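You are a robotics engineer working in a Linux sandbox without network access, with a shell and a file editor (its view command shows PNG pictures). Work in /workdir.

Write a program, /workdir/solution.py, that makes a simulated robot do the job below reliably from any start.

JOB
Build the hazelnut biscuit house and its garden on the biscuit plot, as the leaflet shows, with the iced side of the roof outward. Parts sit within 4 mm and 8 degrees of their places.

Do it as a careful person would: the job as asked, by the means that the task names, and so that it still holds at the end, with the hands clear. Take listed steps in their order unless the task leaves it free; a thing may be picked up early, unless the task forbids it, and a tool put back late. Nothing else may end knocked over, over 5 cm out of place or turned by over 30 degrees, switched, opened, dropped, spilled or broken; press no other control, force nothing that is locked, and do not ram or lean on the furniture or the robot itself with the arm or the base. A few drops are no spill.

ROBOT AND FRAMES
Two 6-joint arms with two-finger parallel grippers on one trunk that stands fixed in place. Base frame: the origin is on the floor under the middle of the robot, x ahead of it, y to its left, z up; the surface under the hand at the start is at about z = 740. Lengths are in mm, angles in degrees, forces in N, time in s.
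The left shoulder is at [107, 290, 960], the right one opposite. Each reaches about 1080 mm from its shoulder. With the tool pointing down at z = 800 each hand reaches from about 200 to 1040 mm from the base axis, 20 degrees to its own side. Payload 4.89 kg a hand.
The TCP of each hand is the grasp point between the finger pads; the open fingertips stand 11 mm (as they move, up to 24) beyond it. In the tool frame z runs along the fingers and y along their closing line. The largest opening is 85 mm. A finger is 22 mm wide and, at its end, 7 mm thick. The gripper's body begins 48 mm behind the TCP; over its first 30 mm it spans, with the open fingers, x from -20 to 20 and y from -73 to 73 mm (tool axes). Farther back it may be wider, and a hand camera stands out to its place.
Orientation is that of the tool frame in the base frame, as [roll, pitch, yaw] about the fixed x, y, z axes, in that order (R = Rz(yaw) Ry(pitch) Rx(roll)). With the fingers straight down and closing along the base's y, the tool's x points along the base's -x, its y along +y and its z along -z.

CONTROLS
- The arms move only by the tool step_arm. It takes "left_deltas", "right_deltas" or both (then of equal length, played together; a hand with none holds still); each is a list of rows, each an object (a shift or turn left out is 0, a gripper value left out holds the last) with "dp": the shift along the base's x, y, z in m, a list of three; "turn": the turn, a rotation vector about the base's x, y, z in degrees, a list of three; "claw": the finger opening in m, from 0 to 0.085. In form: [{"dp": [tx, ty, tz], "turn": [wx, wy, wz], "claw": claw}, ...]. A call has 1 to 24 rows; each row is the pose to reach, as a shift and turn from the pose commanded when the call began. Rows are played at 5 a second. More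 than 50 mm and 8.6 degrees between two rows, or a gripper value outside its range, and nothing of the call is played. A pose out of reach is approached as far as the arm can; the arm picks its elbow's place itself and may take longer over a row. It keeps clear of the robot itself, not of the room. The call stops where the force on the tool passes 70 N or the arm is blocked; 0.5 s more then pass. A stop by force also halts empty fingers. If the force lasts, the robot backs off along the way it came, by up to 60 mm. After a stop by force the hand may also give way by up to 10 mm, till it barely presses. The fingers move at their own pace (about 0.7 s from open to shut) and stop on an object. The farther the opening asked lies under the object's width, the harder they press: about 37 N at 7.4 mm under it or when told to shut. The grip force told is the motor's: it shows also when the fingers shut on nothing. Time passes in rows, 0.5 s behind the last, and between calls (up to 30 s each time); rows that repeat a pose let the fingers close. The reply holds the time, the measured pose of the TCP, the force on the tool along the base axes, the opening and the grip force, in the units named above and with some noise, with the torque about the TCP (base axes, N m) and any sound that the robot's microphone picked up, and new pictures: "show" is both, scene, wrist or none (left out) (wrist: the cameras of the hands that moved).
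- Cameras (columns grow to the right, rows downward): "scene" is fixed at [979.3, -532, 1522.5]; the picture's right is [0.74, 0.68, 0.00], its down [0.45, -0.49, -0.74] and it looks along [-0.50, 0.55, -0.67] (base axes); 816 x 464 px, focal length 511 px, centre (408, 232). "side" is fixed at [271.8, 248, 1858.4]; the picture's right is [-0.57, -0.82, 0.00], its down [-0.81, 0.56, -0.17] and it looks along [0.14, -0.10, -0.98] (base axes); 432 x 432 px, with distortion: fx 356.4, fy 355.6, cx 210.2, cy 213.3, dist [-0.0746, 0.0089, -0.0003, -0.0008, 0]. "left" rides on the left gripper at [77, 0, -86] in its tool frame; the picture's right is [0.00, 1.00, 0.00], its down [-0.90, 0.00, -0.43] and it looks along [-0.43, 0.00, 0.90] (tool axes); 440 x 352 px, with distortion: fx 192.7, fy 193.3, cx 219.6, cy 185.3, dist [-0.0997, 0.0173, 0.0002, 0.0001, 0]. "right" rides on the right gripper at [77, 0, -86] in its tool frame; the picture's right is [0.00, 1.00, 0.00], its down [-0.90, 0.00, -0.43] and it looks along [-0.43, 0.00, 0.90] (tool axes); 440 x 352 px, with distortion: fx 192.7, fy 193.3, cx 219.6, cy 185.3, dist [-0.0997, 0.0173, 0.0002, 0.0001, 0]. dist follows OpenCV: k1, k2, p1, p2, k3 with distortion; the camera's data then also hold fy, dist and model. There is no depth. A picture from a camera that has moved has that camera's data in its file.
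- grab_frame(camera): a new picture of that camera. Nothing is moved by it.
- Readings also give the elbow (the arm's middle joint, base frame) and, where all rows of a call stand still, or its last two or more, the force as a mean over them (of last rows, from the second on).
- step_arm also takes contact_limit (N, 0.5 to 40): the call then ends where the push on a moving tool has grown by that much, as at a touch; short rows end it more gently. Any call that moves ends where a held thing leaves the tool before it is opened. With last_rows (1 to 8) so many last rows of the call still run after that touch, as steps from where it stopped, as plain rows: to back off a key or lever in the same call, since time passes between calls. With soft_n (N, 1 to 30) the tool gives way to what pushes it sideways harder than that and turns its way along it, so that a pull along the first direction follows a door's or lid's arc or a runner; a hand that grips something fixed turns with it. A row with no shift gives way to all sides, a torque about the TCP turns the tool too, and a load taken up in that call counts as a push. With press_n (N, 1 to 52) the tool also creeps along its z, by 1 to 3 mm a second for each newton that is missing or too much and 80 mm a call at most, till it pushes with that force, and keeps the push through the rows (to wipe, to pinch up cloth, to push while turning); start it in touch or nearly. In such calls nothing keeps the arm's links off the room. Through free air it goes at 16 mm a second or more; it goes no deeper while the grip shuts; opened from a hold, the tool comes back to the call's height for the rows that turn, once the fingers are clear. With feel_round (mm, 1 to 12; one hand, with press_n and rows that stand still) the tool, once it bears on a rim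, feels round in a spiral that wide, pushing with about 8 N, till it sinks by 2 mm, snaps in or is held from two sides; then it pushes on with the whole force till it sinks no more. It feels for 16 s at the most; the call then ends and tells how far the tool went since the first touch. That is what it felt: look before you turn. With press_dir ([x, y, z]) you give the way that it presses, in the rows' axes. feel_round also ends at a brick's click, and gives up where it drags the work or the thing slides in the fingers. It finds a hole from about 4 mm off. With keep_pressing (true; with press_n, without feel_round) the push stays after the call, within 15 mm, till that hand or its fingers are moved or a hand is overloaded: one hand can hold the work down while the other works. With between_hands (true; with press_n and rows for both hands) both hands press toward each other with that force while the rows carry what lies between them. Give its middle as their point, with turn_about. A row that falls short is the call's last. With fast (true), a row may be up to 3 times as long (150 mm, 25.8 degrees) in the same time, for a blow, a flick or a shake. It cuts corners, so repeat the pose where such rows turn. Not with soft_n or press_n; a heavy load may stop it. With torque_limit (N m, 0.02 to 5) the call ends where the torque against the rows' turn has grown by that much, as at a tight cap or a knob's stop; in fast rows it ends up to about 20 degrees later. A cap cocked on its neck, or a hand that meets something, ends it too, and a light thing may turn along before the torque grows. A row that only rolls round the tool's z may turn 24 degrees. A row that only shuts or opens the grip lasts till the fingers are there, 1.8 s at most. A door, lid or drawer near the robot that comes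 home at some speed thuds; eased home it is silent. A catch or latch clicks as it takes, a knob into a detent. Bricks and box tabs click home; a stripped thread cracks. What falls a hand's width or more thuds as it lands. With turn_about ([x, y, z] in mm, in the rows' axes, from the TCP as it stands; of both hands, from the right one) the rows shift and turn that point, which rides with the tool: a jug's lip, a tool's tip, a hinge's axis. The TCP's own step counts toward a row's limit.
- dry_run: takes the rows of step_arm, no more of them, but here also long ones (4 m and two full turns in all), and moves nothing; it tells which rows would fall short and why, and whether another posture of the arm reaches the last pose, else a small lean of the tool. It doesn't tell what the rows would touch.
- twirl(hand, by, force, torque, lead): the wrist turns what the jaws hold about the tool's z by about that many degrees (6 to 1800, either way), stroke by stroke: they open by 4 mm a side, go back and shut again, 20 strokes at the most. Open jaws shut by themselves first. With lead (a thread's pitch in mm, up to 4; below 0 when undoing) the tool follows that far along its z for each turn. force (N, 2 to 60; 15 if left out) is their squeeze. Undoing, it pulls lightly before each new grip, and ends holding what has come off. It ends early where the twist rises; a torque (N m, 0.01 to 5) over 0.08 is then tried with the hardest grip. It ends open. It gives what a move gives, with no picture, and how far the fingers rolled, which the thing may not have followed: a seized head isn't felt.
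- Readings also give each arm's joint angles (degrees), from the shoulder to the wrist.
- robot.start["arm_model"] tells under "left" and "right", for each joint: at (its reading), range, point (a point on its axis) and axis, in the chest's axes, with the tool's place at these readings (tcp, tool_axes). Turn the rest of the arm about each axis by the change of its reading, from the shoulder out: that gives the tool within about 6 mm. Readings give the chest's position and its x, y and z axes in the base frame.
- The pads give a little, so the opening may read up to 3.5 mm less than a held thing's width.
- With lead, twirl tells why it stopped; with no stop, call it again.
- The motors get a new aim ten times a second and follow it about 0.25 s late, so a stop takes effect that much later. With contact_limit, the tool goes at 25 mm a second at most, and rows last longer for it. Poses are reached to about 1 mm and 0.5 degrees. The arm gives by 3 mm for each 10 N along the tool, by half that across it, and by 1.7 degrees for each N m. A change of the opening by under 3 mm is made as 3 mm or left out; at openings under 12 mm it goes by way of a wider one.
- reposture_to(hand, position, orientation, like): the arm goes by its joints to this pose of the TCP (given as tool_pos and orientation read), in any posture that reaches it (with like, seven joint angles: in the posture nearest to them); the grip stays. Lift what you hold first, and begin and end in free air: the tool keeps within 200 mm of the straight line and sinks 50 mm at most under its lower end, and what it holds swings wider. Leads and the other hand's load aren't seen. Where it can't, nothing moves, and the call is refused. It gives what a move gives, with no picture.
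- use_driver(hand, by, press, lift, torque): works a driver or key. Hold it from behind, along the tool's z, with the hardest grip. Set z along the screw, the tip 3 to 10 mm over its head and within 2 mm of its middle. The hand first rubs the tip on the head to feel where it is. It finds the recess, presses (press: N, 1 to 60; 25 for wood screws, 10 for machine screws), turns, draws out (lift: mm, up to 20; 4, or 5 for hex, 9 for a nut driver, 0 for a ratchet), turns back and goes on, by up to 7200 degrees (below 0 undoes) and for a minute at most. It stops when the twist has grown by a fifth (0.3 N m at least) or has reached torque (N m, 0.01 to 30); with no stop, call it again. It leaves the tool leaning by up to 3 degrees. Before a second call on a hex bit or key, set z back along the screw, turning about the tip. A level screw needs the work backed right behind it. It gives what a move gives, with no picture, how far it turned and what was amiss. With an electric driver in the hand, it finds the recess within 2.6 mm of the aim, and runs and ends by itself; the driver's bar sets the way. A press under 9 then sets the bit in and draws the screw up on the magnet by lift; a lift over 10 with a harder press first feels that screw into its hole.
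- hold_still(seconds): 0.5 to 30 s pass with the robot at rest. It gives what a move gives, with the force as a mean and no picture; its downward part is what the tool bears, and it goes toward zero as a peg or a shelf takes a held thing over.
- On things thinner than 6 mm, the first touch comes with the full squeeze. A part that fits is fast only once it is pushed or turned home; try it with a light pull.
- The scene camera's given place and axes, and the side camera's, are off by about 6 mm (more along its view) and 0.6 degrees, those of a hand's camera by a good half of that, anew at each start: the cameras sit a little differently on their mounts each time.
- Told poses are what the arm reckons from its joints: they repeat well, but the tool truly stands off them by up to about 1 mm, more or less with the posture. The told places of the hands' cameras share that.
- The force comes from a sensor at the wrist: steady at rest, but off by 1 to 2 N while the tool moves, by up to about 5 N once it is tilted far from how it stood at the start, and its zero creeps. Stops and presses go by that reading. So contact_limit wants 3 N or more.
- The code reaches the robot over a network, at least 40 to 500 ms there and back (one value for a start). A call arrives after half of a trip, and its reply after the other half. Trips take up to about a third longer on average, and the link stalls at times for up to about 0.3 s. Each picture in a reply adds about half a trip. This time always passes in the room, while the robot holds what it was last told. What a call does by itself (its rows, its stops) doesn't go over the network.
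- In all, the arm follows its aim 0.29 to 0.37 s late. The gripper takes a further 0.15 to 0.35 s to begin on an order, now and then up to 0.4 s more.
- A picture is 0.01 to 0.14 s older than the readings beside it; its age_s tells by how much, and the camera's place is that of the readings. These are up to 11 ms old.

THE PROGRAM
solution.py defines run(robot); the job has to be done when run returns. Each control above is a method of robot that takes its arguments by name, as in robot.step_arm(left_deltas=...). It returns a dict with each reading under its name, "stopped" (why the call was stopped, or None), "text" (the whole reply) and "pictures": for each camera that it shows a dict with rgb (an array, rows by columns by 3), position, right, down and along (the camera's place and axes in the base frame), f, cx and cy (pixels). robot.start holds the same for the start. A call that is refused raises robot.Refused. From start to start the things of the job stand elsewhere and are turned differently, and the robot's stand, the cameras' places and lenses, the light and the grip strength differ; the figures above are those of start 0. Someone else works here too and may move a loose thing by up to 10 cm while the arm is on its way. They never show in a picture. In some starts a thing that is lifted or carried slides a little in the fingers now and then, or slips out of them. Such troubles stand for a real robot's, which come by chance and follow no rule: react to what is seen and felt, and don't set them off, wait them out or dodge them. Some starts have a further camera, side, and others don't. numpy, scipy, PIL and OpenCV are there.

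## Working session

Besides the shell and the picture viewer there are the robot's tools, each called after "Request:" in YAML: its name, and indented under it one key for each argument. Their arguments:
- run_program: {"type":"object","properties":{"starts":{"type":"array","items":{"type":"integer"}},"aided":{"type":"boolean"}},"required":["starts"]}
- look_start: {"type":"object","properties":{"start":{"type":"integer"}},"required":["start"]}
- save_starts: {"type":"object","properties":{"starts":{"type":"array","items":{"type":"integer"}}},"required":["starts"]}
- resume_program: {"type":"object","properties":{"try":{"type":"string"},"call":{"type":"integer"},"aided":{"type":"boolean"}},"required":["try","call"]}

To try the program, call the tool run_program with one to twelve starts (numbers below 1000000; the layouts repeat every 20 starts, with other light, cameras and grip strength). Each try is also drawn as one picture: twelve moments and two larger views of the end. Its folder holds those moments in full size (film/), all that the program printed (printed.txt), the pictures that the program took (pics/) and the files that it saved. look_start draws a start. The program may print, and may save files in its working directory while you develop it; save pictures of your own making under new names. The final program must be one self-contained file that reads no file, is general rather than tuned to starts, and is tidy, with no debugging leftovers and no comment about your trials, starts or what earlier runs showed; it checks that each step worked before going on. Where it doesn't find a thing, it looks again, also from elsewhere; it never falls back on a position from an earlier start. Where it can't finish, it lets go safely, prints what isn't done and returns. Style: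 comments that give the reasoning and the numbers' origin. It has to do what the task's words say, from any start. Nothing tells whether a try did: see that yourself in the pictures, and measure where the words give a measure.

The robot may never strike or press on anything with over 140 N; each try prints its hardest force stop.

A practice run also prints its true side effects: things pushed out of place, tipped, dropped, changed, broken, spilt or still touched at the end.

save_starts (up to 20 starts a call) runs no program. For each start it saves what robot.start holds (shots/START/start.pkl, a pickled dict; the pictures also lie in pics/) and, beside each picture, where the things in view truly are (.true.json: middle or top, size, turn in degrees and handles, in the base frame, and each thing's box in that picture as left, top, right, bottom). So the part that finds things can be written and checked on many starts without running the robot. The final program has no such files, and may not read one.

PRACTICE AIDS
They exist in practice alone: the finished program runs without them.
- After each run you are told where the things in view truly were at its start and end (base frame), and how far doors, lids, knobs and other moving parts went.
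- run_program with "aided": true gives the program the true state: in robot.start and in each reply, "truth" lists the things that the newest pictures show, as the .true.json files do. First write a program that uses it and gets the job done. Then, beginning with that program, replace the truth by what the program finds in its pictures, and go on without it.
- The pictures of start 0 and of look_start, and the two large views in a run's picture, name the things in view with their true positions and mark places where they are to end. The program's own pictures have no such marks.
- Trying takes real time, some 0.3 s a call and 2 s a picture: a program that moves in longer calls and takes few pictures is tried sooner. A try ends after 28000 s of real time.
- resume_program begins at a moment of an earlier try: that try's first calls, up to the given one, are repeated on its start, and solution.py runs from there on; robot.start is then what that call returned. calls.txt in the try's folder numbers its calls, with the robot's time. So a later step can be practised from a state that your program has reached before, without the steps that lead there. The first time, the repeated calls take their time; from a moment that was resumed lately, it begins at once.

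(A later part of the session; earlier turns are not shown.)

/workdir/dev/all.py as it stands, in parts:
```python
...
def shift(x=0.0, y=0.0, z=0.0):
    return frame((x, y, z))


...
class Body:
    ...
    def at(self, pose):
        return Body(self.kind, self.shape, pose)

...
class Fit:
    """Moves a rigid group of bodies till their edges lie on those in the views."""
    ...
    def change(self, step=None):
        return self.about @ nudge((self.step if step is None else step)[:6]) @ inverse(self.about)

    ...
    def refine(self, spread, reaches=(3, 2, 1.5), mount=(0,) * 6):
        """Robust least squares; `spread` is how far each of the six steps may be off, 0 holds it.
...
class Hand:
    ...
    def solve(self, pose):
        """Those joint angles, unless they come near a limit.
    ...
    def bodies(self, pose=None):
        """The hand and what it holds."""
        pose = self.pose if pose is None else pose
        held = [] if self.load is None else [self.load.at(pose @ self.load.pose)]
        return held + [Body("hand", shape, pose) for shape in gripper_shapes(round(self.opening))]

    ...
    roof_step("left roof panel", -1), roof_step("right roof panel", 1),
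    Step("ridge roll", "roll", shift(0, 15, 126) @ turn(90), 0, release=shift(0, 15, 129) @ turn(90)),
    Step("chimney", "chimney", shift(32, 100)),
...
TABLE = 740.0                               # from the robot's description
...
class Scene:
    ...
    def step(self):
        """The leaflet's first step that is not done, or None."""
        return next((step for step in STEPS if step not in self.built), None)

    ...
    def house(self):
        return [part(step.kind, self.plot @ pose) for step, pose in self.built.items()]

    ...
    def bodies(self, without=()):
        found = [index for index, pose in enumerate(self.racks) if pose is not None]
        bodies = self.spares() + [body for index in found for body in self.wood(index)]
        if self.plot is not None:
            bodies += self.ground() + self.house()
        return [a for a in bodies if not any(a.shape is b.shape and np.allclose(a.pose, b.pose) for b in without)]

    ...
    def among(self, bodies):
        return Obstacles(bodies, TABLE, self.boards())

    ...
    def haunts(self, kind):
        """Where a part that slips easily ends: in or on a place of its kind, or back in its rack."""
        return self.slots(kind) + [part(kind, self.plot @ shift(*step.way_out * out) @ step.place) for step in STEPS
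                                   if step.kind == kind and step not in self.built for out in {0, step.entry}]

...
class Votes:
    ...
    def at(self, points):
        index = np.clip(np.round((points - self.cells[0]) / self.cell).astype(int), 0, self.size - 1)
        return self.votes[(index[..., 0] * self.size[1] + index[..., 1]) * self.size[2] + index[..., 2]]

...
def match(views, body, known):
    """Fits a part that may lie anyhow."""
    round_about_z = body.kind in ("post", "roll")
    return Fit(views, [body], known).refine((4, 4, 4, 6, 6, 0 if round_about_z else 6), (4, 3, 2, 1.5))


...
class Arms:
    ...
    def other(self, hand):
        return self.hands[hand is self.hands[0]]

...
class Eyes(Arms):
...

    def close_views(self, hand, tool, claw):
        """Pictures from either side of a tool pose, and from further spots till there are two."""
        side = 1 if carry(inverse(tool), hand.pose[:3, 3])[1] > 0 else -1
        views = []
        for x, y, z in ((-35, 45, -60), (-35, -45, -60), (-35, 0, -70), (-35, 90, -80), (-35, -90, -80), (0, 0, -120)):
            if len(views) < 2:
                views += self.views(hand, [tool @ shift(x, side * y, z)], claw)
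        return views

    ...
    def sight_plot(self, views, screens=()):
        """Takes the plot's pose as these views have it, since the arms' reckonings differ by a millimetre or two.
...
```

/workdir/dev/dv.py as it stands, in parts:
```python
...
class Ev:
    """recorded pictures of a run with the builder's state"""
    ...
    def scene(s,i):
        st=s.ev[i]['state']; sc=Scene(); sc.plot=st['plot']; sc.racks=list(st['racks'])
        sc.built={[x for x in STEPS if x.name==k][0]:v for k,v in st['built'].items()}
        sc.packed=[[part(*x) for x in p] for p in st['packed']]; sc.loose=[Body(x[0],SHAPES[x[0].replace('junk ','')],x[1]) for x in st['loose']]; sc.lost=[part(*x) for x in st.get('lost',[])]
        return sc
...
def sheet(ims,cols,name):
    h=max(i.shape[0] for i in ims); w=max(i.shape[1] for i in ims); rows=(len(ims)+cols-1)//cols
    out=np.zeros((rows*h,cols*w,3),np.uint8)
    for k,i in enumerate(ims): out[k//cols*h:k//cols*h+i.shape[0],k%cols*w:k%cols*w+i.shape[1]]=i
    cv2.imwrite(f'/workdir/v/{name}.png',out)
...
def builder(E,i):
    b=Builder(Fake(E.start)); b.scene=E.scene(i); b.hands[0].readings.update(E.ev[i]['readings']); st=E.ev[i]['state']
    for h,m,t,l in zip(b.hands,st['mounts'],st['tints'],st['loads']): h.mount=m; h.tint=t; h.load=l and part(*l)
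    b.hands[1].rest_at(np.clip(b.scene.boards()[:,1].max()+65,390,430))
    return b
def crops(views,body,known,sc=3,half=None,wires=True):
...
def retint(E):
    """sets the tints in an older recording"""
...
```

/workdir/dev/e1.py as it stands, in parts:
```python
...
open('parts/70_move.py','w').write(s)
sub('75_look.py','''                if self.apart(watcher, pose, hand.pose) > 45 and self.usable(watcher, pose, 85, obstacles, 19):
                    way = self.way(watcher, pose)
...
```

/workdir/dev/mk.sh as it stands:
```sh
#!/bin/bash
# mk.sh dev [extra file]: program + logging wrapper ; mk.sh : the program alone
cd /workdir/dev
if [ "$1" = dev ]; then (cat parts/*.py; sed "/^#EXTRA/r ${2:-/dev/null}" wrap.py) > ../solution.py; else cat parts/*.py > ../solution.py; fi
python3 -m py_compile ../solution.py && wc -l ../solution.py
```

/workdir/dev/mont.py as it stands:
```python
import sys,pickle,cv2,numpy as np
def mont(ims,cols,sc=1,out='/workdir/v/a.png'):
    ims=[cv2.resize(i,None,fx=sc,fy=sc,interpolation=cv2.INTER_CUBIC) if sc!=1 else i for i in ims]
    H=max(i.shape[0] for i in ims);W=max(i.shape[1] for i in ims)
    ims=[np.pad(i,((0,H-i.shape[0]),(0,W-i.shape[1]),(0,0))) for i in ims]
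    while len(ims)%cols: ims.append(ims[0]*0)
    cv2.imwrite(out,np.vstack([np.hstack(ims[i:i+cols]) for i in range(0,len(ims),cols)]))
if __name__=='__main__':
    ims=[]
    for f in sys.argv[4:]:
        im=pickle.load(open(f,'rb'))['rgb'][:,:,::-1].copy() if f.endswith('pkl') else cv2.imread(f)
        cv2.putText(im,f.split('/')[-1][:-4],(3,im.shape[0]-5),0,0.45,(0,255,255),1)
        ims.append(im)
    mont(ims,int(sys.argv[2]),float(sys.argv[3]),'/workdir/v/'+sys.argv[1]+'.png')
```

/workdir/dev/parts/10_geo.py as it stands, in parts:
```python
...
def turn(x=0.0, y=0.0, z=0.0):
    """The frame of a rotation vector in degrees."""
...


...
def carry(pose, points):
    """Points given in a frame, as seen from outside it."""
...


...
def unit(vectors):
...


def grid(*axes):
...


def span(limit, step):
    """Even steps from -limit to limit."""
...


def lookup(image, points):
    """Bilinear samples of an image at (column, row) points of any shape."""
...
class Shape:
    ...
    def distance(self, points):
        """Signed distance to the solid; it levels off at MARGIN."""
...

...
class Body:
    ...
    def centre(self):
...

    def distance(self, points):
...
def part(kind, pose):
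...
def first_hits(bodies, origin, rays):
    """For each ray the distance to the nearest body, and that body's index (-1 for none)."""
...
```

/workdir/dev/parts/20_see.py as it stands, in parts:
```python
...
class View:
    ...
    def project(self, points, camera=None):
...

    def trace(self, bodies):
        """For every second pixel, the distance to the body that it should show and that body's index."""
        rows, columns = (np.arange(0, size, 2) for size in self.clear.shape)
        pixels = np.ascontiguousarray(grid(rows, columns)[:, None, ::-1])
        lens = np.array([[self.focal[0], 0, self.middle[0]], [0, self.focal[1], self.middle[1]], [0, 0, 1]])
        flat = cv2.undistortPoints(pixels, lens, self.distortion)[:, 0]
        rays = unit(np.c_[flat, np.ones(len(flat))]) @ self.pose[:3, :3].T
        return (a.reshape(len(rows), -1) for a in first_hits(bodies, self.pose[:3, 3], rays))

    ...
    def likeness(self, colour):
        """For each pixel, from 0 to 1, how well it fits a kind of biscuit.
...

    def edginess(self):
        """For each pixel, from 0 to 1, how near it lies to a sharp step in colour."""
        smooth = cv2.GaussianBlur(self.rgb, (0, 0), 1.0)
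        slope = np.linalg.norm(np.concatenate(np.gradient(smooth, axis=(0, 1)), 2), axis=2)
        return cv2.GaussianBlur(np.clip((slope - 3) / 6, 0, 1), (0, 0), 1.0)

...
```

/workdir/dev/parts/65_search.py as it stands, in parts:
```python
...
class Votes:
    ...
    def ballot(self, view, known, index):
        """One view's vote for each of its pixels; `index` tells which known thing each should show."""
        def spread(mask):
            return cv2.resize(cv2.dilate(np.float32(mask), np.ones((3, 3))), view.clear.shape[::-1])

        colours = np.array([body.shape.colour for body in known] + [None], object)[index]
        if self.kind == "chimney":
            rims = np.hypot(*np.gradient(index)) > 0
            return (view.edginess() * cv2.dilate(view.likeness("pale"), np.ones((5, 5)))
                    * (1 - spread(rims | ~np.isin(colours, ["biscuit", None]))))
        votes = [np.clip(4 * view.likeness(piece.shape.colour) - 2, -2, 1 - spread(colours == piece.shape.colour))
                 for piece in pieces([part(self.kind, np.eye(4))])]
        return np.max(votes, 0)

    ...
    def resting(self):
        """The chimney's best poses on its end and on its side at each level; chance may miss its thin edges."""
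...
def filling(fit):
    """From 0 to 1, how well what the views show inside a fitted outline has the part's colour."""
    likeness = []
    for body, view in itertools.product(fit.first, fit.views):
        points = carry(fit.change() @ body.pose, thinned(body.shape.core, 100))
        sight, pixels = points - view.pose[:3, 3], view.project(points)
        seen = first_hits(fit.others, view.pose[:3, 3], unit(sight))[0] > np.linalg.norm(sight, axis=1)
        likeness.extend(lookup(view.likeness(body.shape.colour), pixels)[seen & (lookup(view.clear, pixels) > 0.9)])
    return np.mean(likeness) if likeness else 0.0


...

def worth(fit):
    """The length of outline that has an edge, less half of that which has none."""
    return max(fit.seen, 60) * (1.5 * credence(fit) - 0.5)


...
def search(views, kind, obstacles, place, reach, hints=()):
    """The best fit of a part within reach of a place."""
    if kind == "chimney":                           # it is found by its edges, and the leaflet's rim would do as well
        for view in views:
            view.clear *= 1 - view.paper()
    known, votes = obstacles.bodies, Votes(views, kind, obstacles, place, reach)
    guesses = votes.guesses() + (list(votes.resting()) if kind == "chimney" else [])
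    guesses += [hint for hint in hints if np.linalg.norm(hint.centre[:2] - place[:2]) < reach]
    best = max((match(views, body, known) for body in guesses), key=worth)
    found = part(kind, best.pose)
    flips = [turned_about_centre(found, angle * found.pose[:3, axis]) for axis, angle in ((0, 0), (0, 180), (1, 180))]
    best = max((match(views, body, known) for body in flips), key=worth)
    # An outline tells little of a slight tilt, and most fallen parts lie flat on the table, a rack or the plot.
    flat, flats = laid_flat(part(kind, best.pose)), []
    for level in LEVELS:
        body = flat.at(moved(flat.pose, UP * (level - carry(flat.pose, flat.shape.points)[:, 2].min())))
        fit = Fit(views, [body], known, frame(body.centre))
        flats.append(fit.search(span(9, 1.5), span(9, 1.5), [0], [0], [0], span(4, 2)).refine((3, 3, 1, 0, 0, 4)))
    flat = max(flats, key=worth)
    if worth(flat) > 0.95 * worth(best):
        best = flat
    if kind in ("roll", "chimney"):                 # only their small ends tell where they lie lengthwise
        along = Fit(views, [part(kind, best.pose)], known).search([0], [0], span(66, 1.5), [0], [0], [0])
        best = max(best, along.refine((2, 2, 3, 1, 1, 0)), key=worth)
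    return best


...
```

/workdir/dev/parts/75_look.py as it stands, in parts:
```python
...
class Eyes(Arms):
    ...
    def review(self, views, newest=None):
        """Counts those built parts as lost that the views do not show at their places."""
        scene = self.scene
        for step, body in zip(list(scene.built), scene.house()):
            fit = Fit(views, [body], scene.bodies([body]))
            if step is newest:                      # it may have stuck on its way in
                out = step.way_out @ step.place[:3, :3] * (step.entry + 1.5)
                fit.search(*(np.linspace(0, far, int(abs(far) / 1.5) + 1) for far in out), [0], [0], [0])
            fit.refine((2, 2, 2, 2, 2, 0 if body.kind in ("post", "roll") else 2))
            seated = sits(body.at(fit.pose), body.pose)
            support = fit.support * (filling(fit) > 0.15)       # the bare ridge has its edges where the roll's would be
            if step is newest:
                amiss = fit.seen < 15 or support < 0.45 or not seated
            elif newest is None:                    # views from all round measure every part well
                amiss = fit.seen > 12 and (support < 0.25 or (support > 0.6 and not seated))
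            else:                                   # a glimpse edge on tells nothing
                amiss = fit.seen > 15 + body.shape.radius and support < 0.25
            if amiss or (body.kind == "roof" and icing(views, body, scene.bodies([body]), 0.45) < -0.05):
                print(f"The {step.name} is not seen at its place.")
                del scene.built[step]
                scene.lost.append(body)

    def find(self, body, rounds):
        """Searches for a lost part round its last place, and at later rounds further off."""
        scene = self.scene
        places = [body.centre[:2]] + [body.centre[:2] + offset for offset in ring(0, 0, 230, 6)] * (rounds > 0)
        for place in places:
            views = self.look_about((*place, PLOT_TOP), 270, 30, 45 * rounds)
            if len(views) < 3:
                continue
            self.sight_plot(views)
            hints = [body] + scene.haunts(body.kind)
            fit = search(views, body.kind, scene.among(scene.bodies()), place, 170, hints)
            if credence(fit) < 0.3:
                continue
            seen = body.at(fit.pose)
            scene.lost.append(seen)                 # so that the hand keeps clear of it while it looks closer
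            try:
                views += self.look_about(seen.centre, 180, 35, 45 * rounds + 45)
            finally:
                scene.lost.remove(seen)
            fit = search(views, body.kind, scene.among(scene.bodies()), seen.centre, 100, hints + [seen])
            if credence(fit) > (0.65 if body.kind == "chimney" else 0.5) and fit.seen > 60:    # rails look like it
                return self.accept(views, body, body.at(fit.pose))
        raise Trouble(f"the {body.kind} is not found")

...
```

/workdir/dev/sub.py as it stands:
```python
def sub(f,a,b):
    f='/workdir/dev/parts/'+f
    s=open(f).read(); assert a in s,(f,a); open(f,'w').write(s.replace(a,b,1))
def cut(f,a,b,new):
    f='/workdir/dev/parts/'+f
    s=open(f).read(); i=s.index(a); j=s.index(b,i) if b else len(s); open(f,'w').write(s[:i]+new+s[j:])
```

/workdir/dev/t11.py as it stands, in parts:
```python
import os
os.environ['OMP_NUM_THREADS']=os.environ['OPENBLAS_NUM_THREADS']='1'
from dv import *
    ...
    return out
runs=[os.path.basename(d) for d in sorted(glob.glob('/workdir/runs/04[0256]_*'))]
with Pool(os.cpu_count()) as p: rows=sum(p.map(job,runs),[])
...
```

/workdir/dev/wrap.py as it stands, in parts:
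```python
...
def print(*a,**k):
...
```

View /workdir/v/a.png

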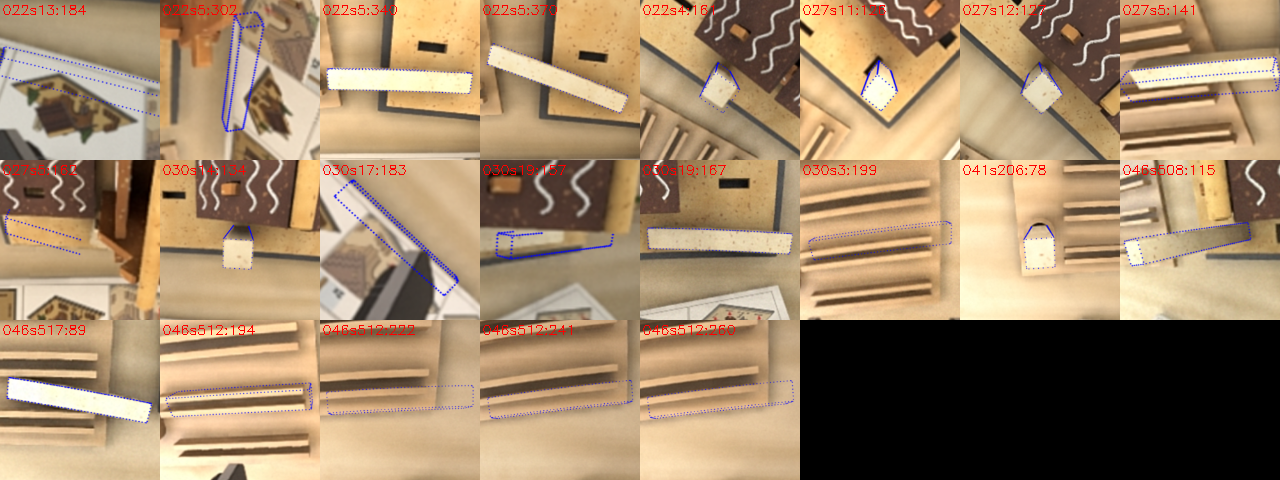

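```bash
cd /workdir/dev; cat > /tmp/ed.py <<'EOF'
from sub import *
sub('20_see.py','''    def edginess(self):
''','''    @functools.cached_property
    def edginess(self):
''')
sub('20_see.py','''    def trace(self, bodies):
''','''    def shown(self, points, screens):
        """The pixels of those points that neither the hand nor other things hide."""
        sight, pixels = points - self.pose[:3, 3], self.project(points)
        free = first_hits(screens, self.pose[:3, 3], unit(sight))[0] > np.linalg.norm(sight, axis=1)
        return pixels[free & (lookup(self.clear, pixels) > 0.9)]

    def trace(self, bodies):
''')
sub('65_search.py','view.edginess() *','view.edginess *')
cut('65_search.py','''        sight, pixels = points - view.pose[:3, 3], view.project(points)
''','''def worth(fit)''','''        likeness.extend(lookup(view.likeness(body.shape.colour), view.shown(points, fit.others)))
    return np.mean(likeness) if likeness else 0.0


def plainness(fit):
    """1 if the middles of a fitted chimney's faces are plain (edginess under 0.35), less on rails (0.55 to 0.8)."""
    edges = []
    for view, angle in itertools.product(fit.views, range(0, 360, 90)):
        pose = fit.pose @ turn(z=angle)
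        points = carry(pose, grid(span(4, 4), [9], np.arange(0, 114, 4)))
        if unit(points.mean(0) - view.pose[:3, 3]) @ pose[:3, 1] < -0.6:
            edges.extend(lookup(view.edginess, view.shown(points, fit.others)))
    return np.interp(np.mean(edges), (0.35, 0.75), (1, 0)) if edges else 1.0


def credence(fit):
    """A fit's support, cut down unless the inside looks like the part and the part rests on something."""
    points = np.vstack([carry(fit.change() @ body.pose, body.shape.core) for body in fit.first])
    gaps = np.min([points[:, 2] - TABLE] + [other.distance(points) for other in fit.others], 0)
    if gaps.min() > 12 or np.mean(gaps < -1) > 0.3:
        return 0.0
    return fit.support * min(1.0, filling(fit) / 0.4) * (plainness(fit) if fit.first[0].kind == "chimney" else 1)


''')
sub('65_search.py','''    guesses = votes.guesses() + (list(votes.resting()) if kind == "chimney" else [])
    guesses += [hint for hint in hints if np.linalg.norm(hint.centre[:2] - place[:2]) < reach]
''','''    hints = [hint for hint in hints if np.linalg.norm(hint.centre[:2] - place[:2]) < reach]
    guesses = votes.guesses() + hints
    if kind == "chimney":                           # it may also stand askew, with a corner in its hole
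        leans = (Fit(views, [hint], known, hint.pose).search([0], [0], [0], span(20, 2), span(20, 2), span(30, 15))
                 for hint in hints)
        guesses += [*votes.resting(), *(part(kind, fit.pose) for fit in leans)]
''')
sub('75_look.py','''            if credence(fit) > (0.65 if body.kind == "chimney" else 0.5) and fit.seen > 60:    # rails look like it
''','''            if credence(fit) > (0.6 if body.kind == "chimney" else 0.5) and fit.seen > 60:     # only edges tell of it
''')
EOF
PYTHONPATH=. python /tmp/ed.py; grep -n "def lookup" -A12 parts/10_geo.py; grep -n "edginess" parts/*; cat ch.py; cat > t.py <<'EOF'
import os
os.environ['OMP_NUM_THREADS']=os.environ['OPENBLAS_NUM_THREADS']='1'
from dv import *
from multiprocessing import Pool
C='046s512:116 046s512:194 046s512:241 022s5:340 022s5:370 022s4:161 027s11:126 027s12:127 027s5:141 030s14:134 030s19:167 030s3:199 041s206:78 046s508:115 046s517:89 030s17:183'.split()
def job(c):
    r,i=c.split(':'); i=int(i); E=retint(Ev(r.replace('s','_start')))
    idx=[j for j in range(i-9,i+1) if 'find' in E.ev[j]['by']][:5]
    sc=E.scene(idx[-1]+(c=='046s512:116')); lost=[x for x in sc.lost if x.kind=='chimney'][0]; sc.lost=[]
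    V=[E.view(j) for j in idx]; t=time.time()
    rays=[(v.pose[:3,3],(v.pose@turn(18))[:3,2]) for v in V]
    A=sum(np.eye(3)-np.outer(d,d) for o,d in rays); place=np.linalg.solve(A,sum((np.eye(3)-np.outer(d,d))@o for o,d in rays))
    f=search(V,'chimney',sc.among(sc.bodies()),place[:2],170,[lost]+sc.haunts('chimney')); b=part('chimney',f.pose)
    print(c,b.centre.round(),b.pose[2,:3],'sup %.2f plain %.2f cred %.2f seen %.0f  %.0fs'%(f.support,plainness(f),credence(f),f.seen,time.time()-t),flush=True)
    im=cv2.resize(crops(V[1:2],b,sc.bodies())[0],(160,160)); cv2.putText(im,c,(2,14),0,.45,(0,0,255)); return im
with Pool(2) as p: sheet(p.map(job,C,1),8,'a')
EOF
timeout 560 python t.py
```

```text
89:def lookup(image, points):
90-    """Bilinear samples of an image at (column, row) points of any shape."""
91-    flat = np.asarray(points, np.float32).reshape(-1, 2)
92-    padded = np.vstack([flat, np.zeros((1024 - len(flat) % 1024, 2), np.float32)])
93-    values = cv2.remap(image, padded.reshape(-1, 1024, 2), None, cv2.INTER_LINEAR,
94-                       borderMode=cv2.BORDER_REPLICATE)
95-    return values.reshape(len(padded), -1)[:len(flat)].reshape(points.shape[:-1] + image.shape[2:])
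96-
97-
98-# ----------------------------------------------------------------------------- shapes
99-
100-PANEL = np.array([[1, 0, 0], [0, 0, -1], [0, 1, 0]], float)    # outline in x-z, thickness along y
101-
parts/20_see.py:126:    def edginess(self):
parts/65_search.py:42:            return (view.edginess * cv2.dilate(view.likeness("pale"), np.ones((5, 5)))
parts/65_search.py:131:    """1 if the middles of a fitted chimney's faces are plain (edginess under 0.35), less on rails (0.55 to 0.8)."""
parts/65_search.py:137:            edges.extend(lookup(view.edginess, view.shown(points, fit.others)))
from dv import *
CASES=[('022_start13',177),('022_start4',152),('022_start5',296),('027_start11',111),('027_start12',118),('027_start4',211),('027_start5',134),('030_start14',125),('030_start17',142),('030_start19',152),('030_start3',190)]
def load(r,i):
    E=retint(Ev(r)); sc=E.scene(i+4); vs=[E.view(k) for k in range(i,i+5) if 'find' in E.ev[k]['by']]
    return E,sc,vs,sc.lost[0]
if __name__=='__main__':
  ims=[]
  for r,i in CASES if len(sys.argv)<2 else [CASES[int(k)] for k in sys.argv[1:]]:
    E,sc,vs,lost=load(r,i); known=sc.bodies(); t=time.time()
    f=search(vs,'chimney',sc.among(known),lost.centre[:2],170,[lost]+sc.haunts('chimney')); b=lost.at(f.pose)
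    print(r,i,len(vs),b.centre.round(),b.pose[2,:3].round(2),'cred %.2f sup %.2f seen %.0f worth %.0f'%(credence(f),f.support,f.seen,worth(f)),'%.0fs'%(time.time()-t),flush=True)
    c=crops([vs[0],vs[2]],b,known); ims+=[cv2.resize(x,(170,170),interpolation=cv2.INTER_AREA) for x in c]
  sheet(ims,6,'a')
046s512:194 [ 616. -145.  814.] [-0.28 -0.05  0.96] sup 0.91 plain 1.00 cred 0.91 seen 238  10s
046s512:116 [ 616. -145.  814.] [-0.28 -0.05  0.96] sup 0.90 plain 1.00 cred 0.90 seen 243  11s
046s512:241 [ 759. -265.  812.] [-0.01 -0.06  1.  ] sup 0.27 plain 1.00 cred 0.27 seen 317  10s
022s5:340 [ 765. -216.  768.] [-0.  1. -0.] sup 0.82 plain 1.00 cred 0.82 seen 321  9s
022s5:370 [ 758. -218.  766.] [-0.16  0.99  0.  ] sup 0.81 plain 1.00 cred 0.81 seen 292  10s
022s4:161 [ 512. -194.  815.] [0.   0.01 1.  ] sup 0.86 plain 1.00 cred 0.86 seen 217  10s
027s11:126 [ 677. -145.  824.] [ 0.01 -0.    1.  ] sup 0.93 plain 1.00 cred 0.93 seen 206  9s
027s12:127 [ 629. -144.  815.] [0.   0.01 1.  ] sup 0.85 plain 1.00 cred 0.85 seen 241  11s
027s5:141 [ 697. -297.  757.] [-0. -1. -0.] sup 0.86 plain 1.00 cred 0.86 seen 342  10s
030s14:134 [646.  39. 829.] [-0. -0. -1.] sup 0.67 plain 1.00 cred 0.67 seen 238  10s
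030s19:167 [708.  76. 768.] [-0.04  1.   -0.  ] sup 0.88 plain 1.00 cred 0.88 seen 327  10s
030s3:199 [ 611. -216.  825.] [0.01 0.   1.  ] sup 0.81 plain 1.00 cred 0.81 seen 274  10s
041s206:78 [ 604. -334.  813.] [-0. -0.  1.] sup 0.72 plain 1.00 cred 0.72 seen 231  8s
046s508:115 [694. -43. 825.] [0.   0.01 1.  ] sup 0.73 plain 1.00 cred 0.73 seen 285  9s
046s517:89 [ 709. -141.  756.] [ 0.09 -1.   -0.  ] sup 0.91 plain 1.00 cred 0.91 seen 246  8s
030s17:183 [691.  54. 825.] [-0.13  0.06  0.99] sup 0.68 plain 1.00 cred 0.68 seen 114  8s
```

View /workdir/v/a.png

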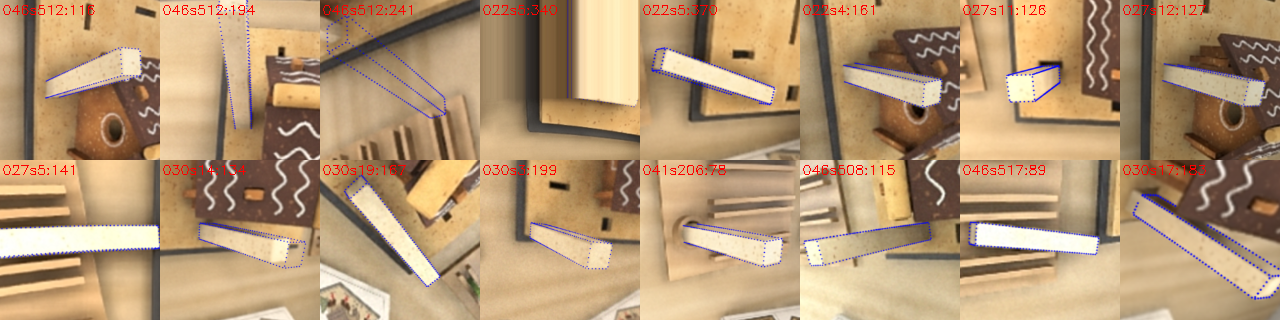

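```bash
cd /workdir/dev; cat > t13.py <<'EOF'
from dv import *
import dv
E=retint(Ev('030_start14')); i=134
for n in (5,10):
    idx=[j for j in range(i-9,i+1) if 'find' in E.ev[j]['by']][:n]
    sc=E.scene(idx[4]); lost=[x for x in sc.lost if x.kind=='chimney'][0]; sc.lost=[]
    V=[E.view(j) for j in idx]; known=sc.bodies()
    for h in sc.haunts('chimney')[1:]:
        f=match(V,h,known); print(n,h.centre.round(),part('chimney',f.pose).centre.round(),'sup %.2f fill %.2f plain %.2f cred %.2f seen %.0f worth %.0f'%(f.support,filling(f),plainness(f),credence(f),f.seen,worth(f)))
    f=search(V,'chimney',sc.among(known),np.array([646,39.]),170 if n==5 else 100,[lost]+sc.haunts('chimney')); print(' ->',part('chimney',f.pose).centre.round(),'sup %.2f fill %.2f plain %.2f cred %.2f seen %.0f worth %.0f'%(f.support,filling(f),plainness(f),credence(f),f.seen,worth(f)))
EOF
python t13.py
```

```text
5 [646.  39. 816.] [646.  39. 815.] sup 0.92 fill 0.52 plain 0.54 cred 0.50 seen 209 worth 52
5 [646.  39. 825.] [646.  39. 825.] sup 0.68 fill 0.54 plain 1.00 cred 0.68 seen 254 worth 134
 -> [646.  39. 829.] sup 0.67 fill 0.55 plain 1.00 cred 0.67 seen 238 worth 120
10 [646.  39. 816.] [646.  39. 815.] sup 0.82 fill 0.54 plain 0.54 cred 0.44 seen 407 worth 65
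10 [646.  39. 825.] [646.  39. 825.] sup 0.58 fill 0.56 plain 1.00 cred 0.58 seen 497 worth 184
 -> [646.  39. 824.] sup 0.59 fill 0.56 plain 1.00 cred 0.59 seen 429 worth 162
```

```bash
cd /workdir/dev; cat > /tmp/ed.py <<'EOF'
from sub import *
sub('65_search.py','''        if unit(points.mean(0) - view.pose[:3, 3]) @ pose[:3, 1] < -0.6:
''','''        if unit(points.mean(0) - view.pose[:3, 3]) @ pose[:3, 1] < -0.8:        # at a slant a face is all edges
''')
EOF
PYTHONPATH=. python /tmp/ed.py; python t13.py; timeout 500 python t.py | cut -c1-120
```

```text
5 [646.  39. 816.] [646.  39. 815.] sup 0.92 fill 0.52 plain 1.00 cred 0.92 seen 209 worth 185
5 [646.  39. 825.] [646.  39. 825.] sup 0.68 fill 0.54 plain 1.00 cred 0.68 seen 254 worth 134
 -> [646.  39. 815.] sup 0.93 fill 0.53 plain 1.00 cred 0.93 seen 195 worth 176
10 [646.  39. 816.] [646.  39. 815.] sup 0.82 fill 0.54 plain 1.00 cred 0.82 seen 407 worth 299
10 [646.  39. 825.] [646.  39. 825.] sup 0.58 fill 0.56 plain 1.00 cred 0.58 seen 497 worth 184
 -> [646.  39. 815.] sup 0.84 fill 0.54 plain 1.00 cred 0.84 seen 373 worth 281
046s512:194 [ 616. -145.  814.] [-0.28 -0.05  0.96] sup 0.91 plain 1.00 cred 0.91 seen 238  8s
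046s512:116 [ 616. -145.  814.] [-0.28 -0.05  0.96] sup 0.90 plain 1.00 cred 0.90 seen 243  8s
046s512:241 [ 759. -265.  812.] [-0.01 -0.06  1.  ] sup 0.27 plain 1.00 cred 0.27 seen 317  7s
022s5:340 [ 765. -216.  768.] [-0.  1. -0.] sup 0.82 plain 1.00 cred 0.82 seen 321  7s
022s5:370 [ 758. -218.  766.] [-0.16  0.99  0.  ] sup 0.81 plain 1.00 cred 0.81 seen 292  6s
022s4:161 [ 512. -194.  815.] [0.   0.01 1.  ] sup 0.86 plain 1.00 cred 0.86 seen 217  7s
027s11:126 [ 677. -145.  824.] [ 0.01 -0.    1.  ] sup 0.93 plain 1.00 cred 0.93 seen 206  7s
027s12:127 [ 629. -144.  815.] [0.   0.01 1.  ] sup 0.85 plain 1.00 cred 0.85 seen 241  6s
027s5:141 [ 697. -297.  757.] [-0. -1. -0.] sup 0.86 plain 1.00 cred 0.86 seen 342  9s
030s14:134 [646.  39. 815.] [0. 0. 1.] sup 0.93 plain 1.00 cred 0.93 seen 195  7s
030s19:167 [708.  76. 768.] [-0.04  1.   -0.  ] sup 0.88 plain 1.00 cred 0.88 seen 327  7s
030s3:199 [ 611. -216.  825.] [0.01 0.   1.  ] sup 0.81 plain 1.00 cred 0.81 seen 274  8s
041s206:78 [ 604. -334.  813.] [-0. -0.  1.] sup 0.72 plain 1.00 cred 0.72 seen 231  6s
046s508:115 [694. -43. 825.] [0.   0.01 1.  ] sup 0.73 plain 1.00 cred 0.73 seen 285  8s
046s517:89 [ 709. -141.  756.] [ 0.09 -1.   -0.  ] sup 0.91 plain 1.00 cred 0.91 seen 246  6s
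030s17:183 [691.  54. 825.] [-0.13  0.06  0.99] sup 0.68 plain 1.00 cred 0.68 seen 114  6s
```

```bash
cd /workdir/dev; cat > t.py <<'EOF'
import os
os.environ['OMP_NUM_THREADS']=os.environ['OPENBLAS_NUM_THREADS']='1'
from dv import *
from multiprocessing import Pool
def job(run):
    E=Ev(run); out=[]
    for tag in ('check','new'):
        if tag=='check': idx=[i for i,e in enumerate(E.ev) if 'check' in e['by']][-5:]
        else: idx=[i for i,e in enumerate(E.ev) if e['by'][-4:-2]==['build','close_views'] and e['step']=='ridge roll'][-2:]
        if not idx: continue
        V=[E.view(i) for i in idx]; b=builder(E,idx[-1]); sc=b.scene
        if tag=='check': b.sight_plot(V)
        body=[x for x in sc.house() if x.kind=='roll']
        if not body: continue
        body=body[0]; res=[]
        for off in (0,7,-7,20):
            B=body.at(body.pose@shift(z=off)); f=Fit(V,[B],sc.bodies([body]))
            f.refine((2,2,2,2,2,0)); z0=f.step[2]+off
            f=Fit(V,[B],sc.bodies([body])).search([0],[0],span(24,1.5),[0],[0],[0]).refine((2,2,2,2,2,0)); res+=[z0,f.step[2]+off]
        out.append((tag,res))
    return run,out
runs=[os.path.basename(d) for d in sorted(glob.glob('/workdir/runs/04[0256]_*'))]
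with Pool(2) as p: R=p.map(job,runs)
for tag in ('check','new'):
    A=np.array([res for run,out in R for t,res in out if t==tag and run!='046_start501']); print(tag,len(A)); print(np.percentile(A,[0,10,50,90,100],axis=0))
EOF
timeout 500 python t.py
```

```text
check 38
[[-2.18 -2.66  4.65 -2.61 -8.69 -2.63 18.51 -2.63]
 [-1.79 -1.96  5.16 -1.95 -7.7  -1.99 19.07 -1.99]
 [-0.64 -0.69  6.34 -0.76 -6.47 -0.9  19.94 -0.9 ]
 [ 0.19  0.19  7.26  0.06 -5.47 -0.02 20.73 -0.02]
 [ 0.58  0.58  8.14  0.62 -4.41  0.6  20.97  0.6 ]]
new 39
[[ -1.94  -1.99   6.04  -2.01  -8.88 -30.71  18.29  -2.02]
 [ -0.89  -0.94   6.39  -0.91  -7.91  -0.94  19.07  -0.94]
 [ -0.09  -0.09   7.07  -0.11  -7.1   -0.13  19.79  -0.09]
 [  0.59   0.65   7.66   0.79  -5.93   0.86  20.76   0.66]
 [  1.28   1.82   8.18   1.75  -5.2    1.9   20.95   1.31]]
```

```bash
cd /workdir/dev; cat > /tmp/ed.py <<'EOF'
from sub import *
sub('75_look.py','''            fit.refine((2, 2, 2, 2, 2, 0 if body.kind in ("post", "roll") else 2))
''','''            if body.kind == "roll" and newest in (step, None):      # nothing but its ends tells of a shift lengthwise
                fit.search([0], [0], span(15, 1.5), [0], [0], [0])
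            fit.refine((2, 2, 2, 2, 2, 0 if body.kind in ("post", "roll") else 2))
''')
sub('75_look.py','''                amiss = fit.seen > 12 and (support < 0.25 or (support > 0.6 and not seated))
''','''                least = 0.45 if fit.seen > 45 else 0.25
                amiss = fit.seen > 12 and (support < least or (support > 0.6 and not seated))
''')
EOF
PYTHONPATH=. python /tmp/ed.py; grep -n "def review" -A30 parts/75_look.py; cat > t.py <<'EOF'
import os
os.environ['OMP_NUM_THREADS']=os.environ['OPENBLAS_NUM_THREADS']='1'
from dv import *
from multiprocessing import Pool
def job(run):
    E=Ev(run)
    idx=[i for i,e in enumerate(E.ev) if 'check' in e['by']][-5:]
    if not idx: return run,None
    V=[E.view(i) for i in idx]; b=builder(E,idx[-1]); b.scene.lost=[]; b.sight_plot(V); b.review(V)
    return run,[x.kind for x in b.scene.lost]
runs=[os.path.basename(d) for d in sorted(glob.glob('/workdir/runs/04[01256]_*'))]
with Pool(2) as p: R=p.map(job,runs)
print(len(R),[r for r in R if r[1] or r[1] is None])
EOF
timeout 500 python t.py; ./mk.sh dev extra.py
```

```text
171:    def review(self, views, newest=None):
172-        """Counts those built parts as lost that the views do not show at their places."""
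173-        scene = self.scene
174-        for step, body in zip(list(scene.built), scene.house()):
175-            fit = Fit(views, [body], scene.bodies([body]))
176-            if step is newest:                      # it may have stuck on its way in
177-                out = step.way_out @ step.place[:3, :3] * (step.entry + 1.5)
178-                fit.search(*(np.linspace(0, far, int(abs(far) / 1.5) + 1) for far in out), [0], [0], [0])
179-            if body.kind == "roll" and newest in (step, None):      # nothing but its ends tells of a shift lengthwise
180-                fit.search([0], [0], span(15, 1.5), [0], [0], [0])
181-            fit.refine((2, 2, 2, 2, 2, 0 if body.kind in ("post", "roll") else 2))
182-            seated = sits(body.at(fit.pose), body.pose)
183-            support = fit.support * (filling(fit) > 0.15)       # the bare ridge has its edges where the roll's would be
184-            if step is newest:
185-                amiss = fit.seen < 15 or support < 0.45 or not seated
186-            elif newest is None:                    # views from all round measure every part well
187-                least = 0.45 if fit.seen > 45 else 0.25
188-                amiss = fit.seen > 12 and (support < least or (support > 0.6 and not seated))
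189-            else:                                   # a glimpse edge on tells nothing
190-                amiss = fit.seen > 15 + body.shape.radius and support < 0.25
191-            if amiss or (body.kind == "roof" and icing(views, body, scene.bodies([body]), 0.45) < -0.05):
192-                print(f"The {step.name} is not seen at its place.")
193-                del scene.built[step]
194-                scene.lost.append(body)
195-
196-    def find(self, body, rounds):
197-        """Searches for a lost part round its last place, and at later rounds further off."""
198-        scene = self.scene
199-        places = [body.centre[:2]] + [body.centre[:2] + offset for offset in ring(0, 0, 230, 6)] * (rounds > 0)
200-        for place in places:
201-            views = self.look_about((*place, PLOT_TOP), 270, 30, 45 * rounds)
The left roof panel is not seen at its place.
The ridge roll is not seen at its place.
52 [('041_start204', None), ('046_start501', ['roof', 'roll']), ('046_start512', None)]
2753 ../solution.py
```

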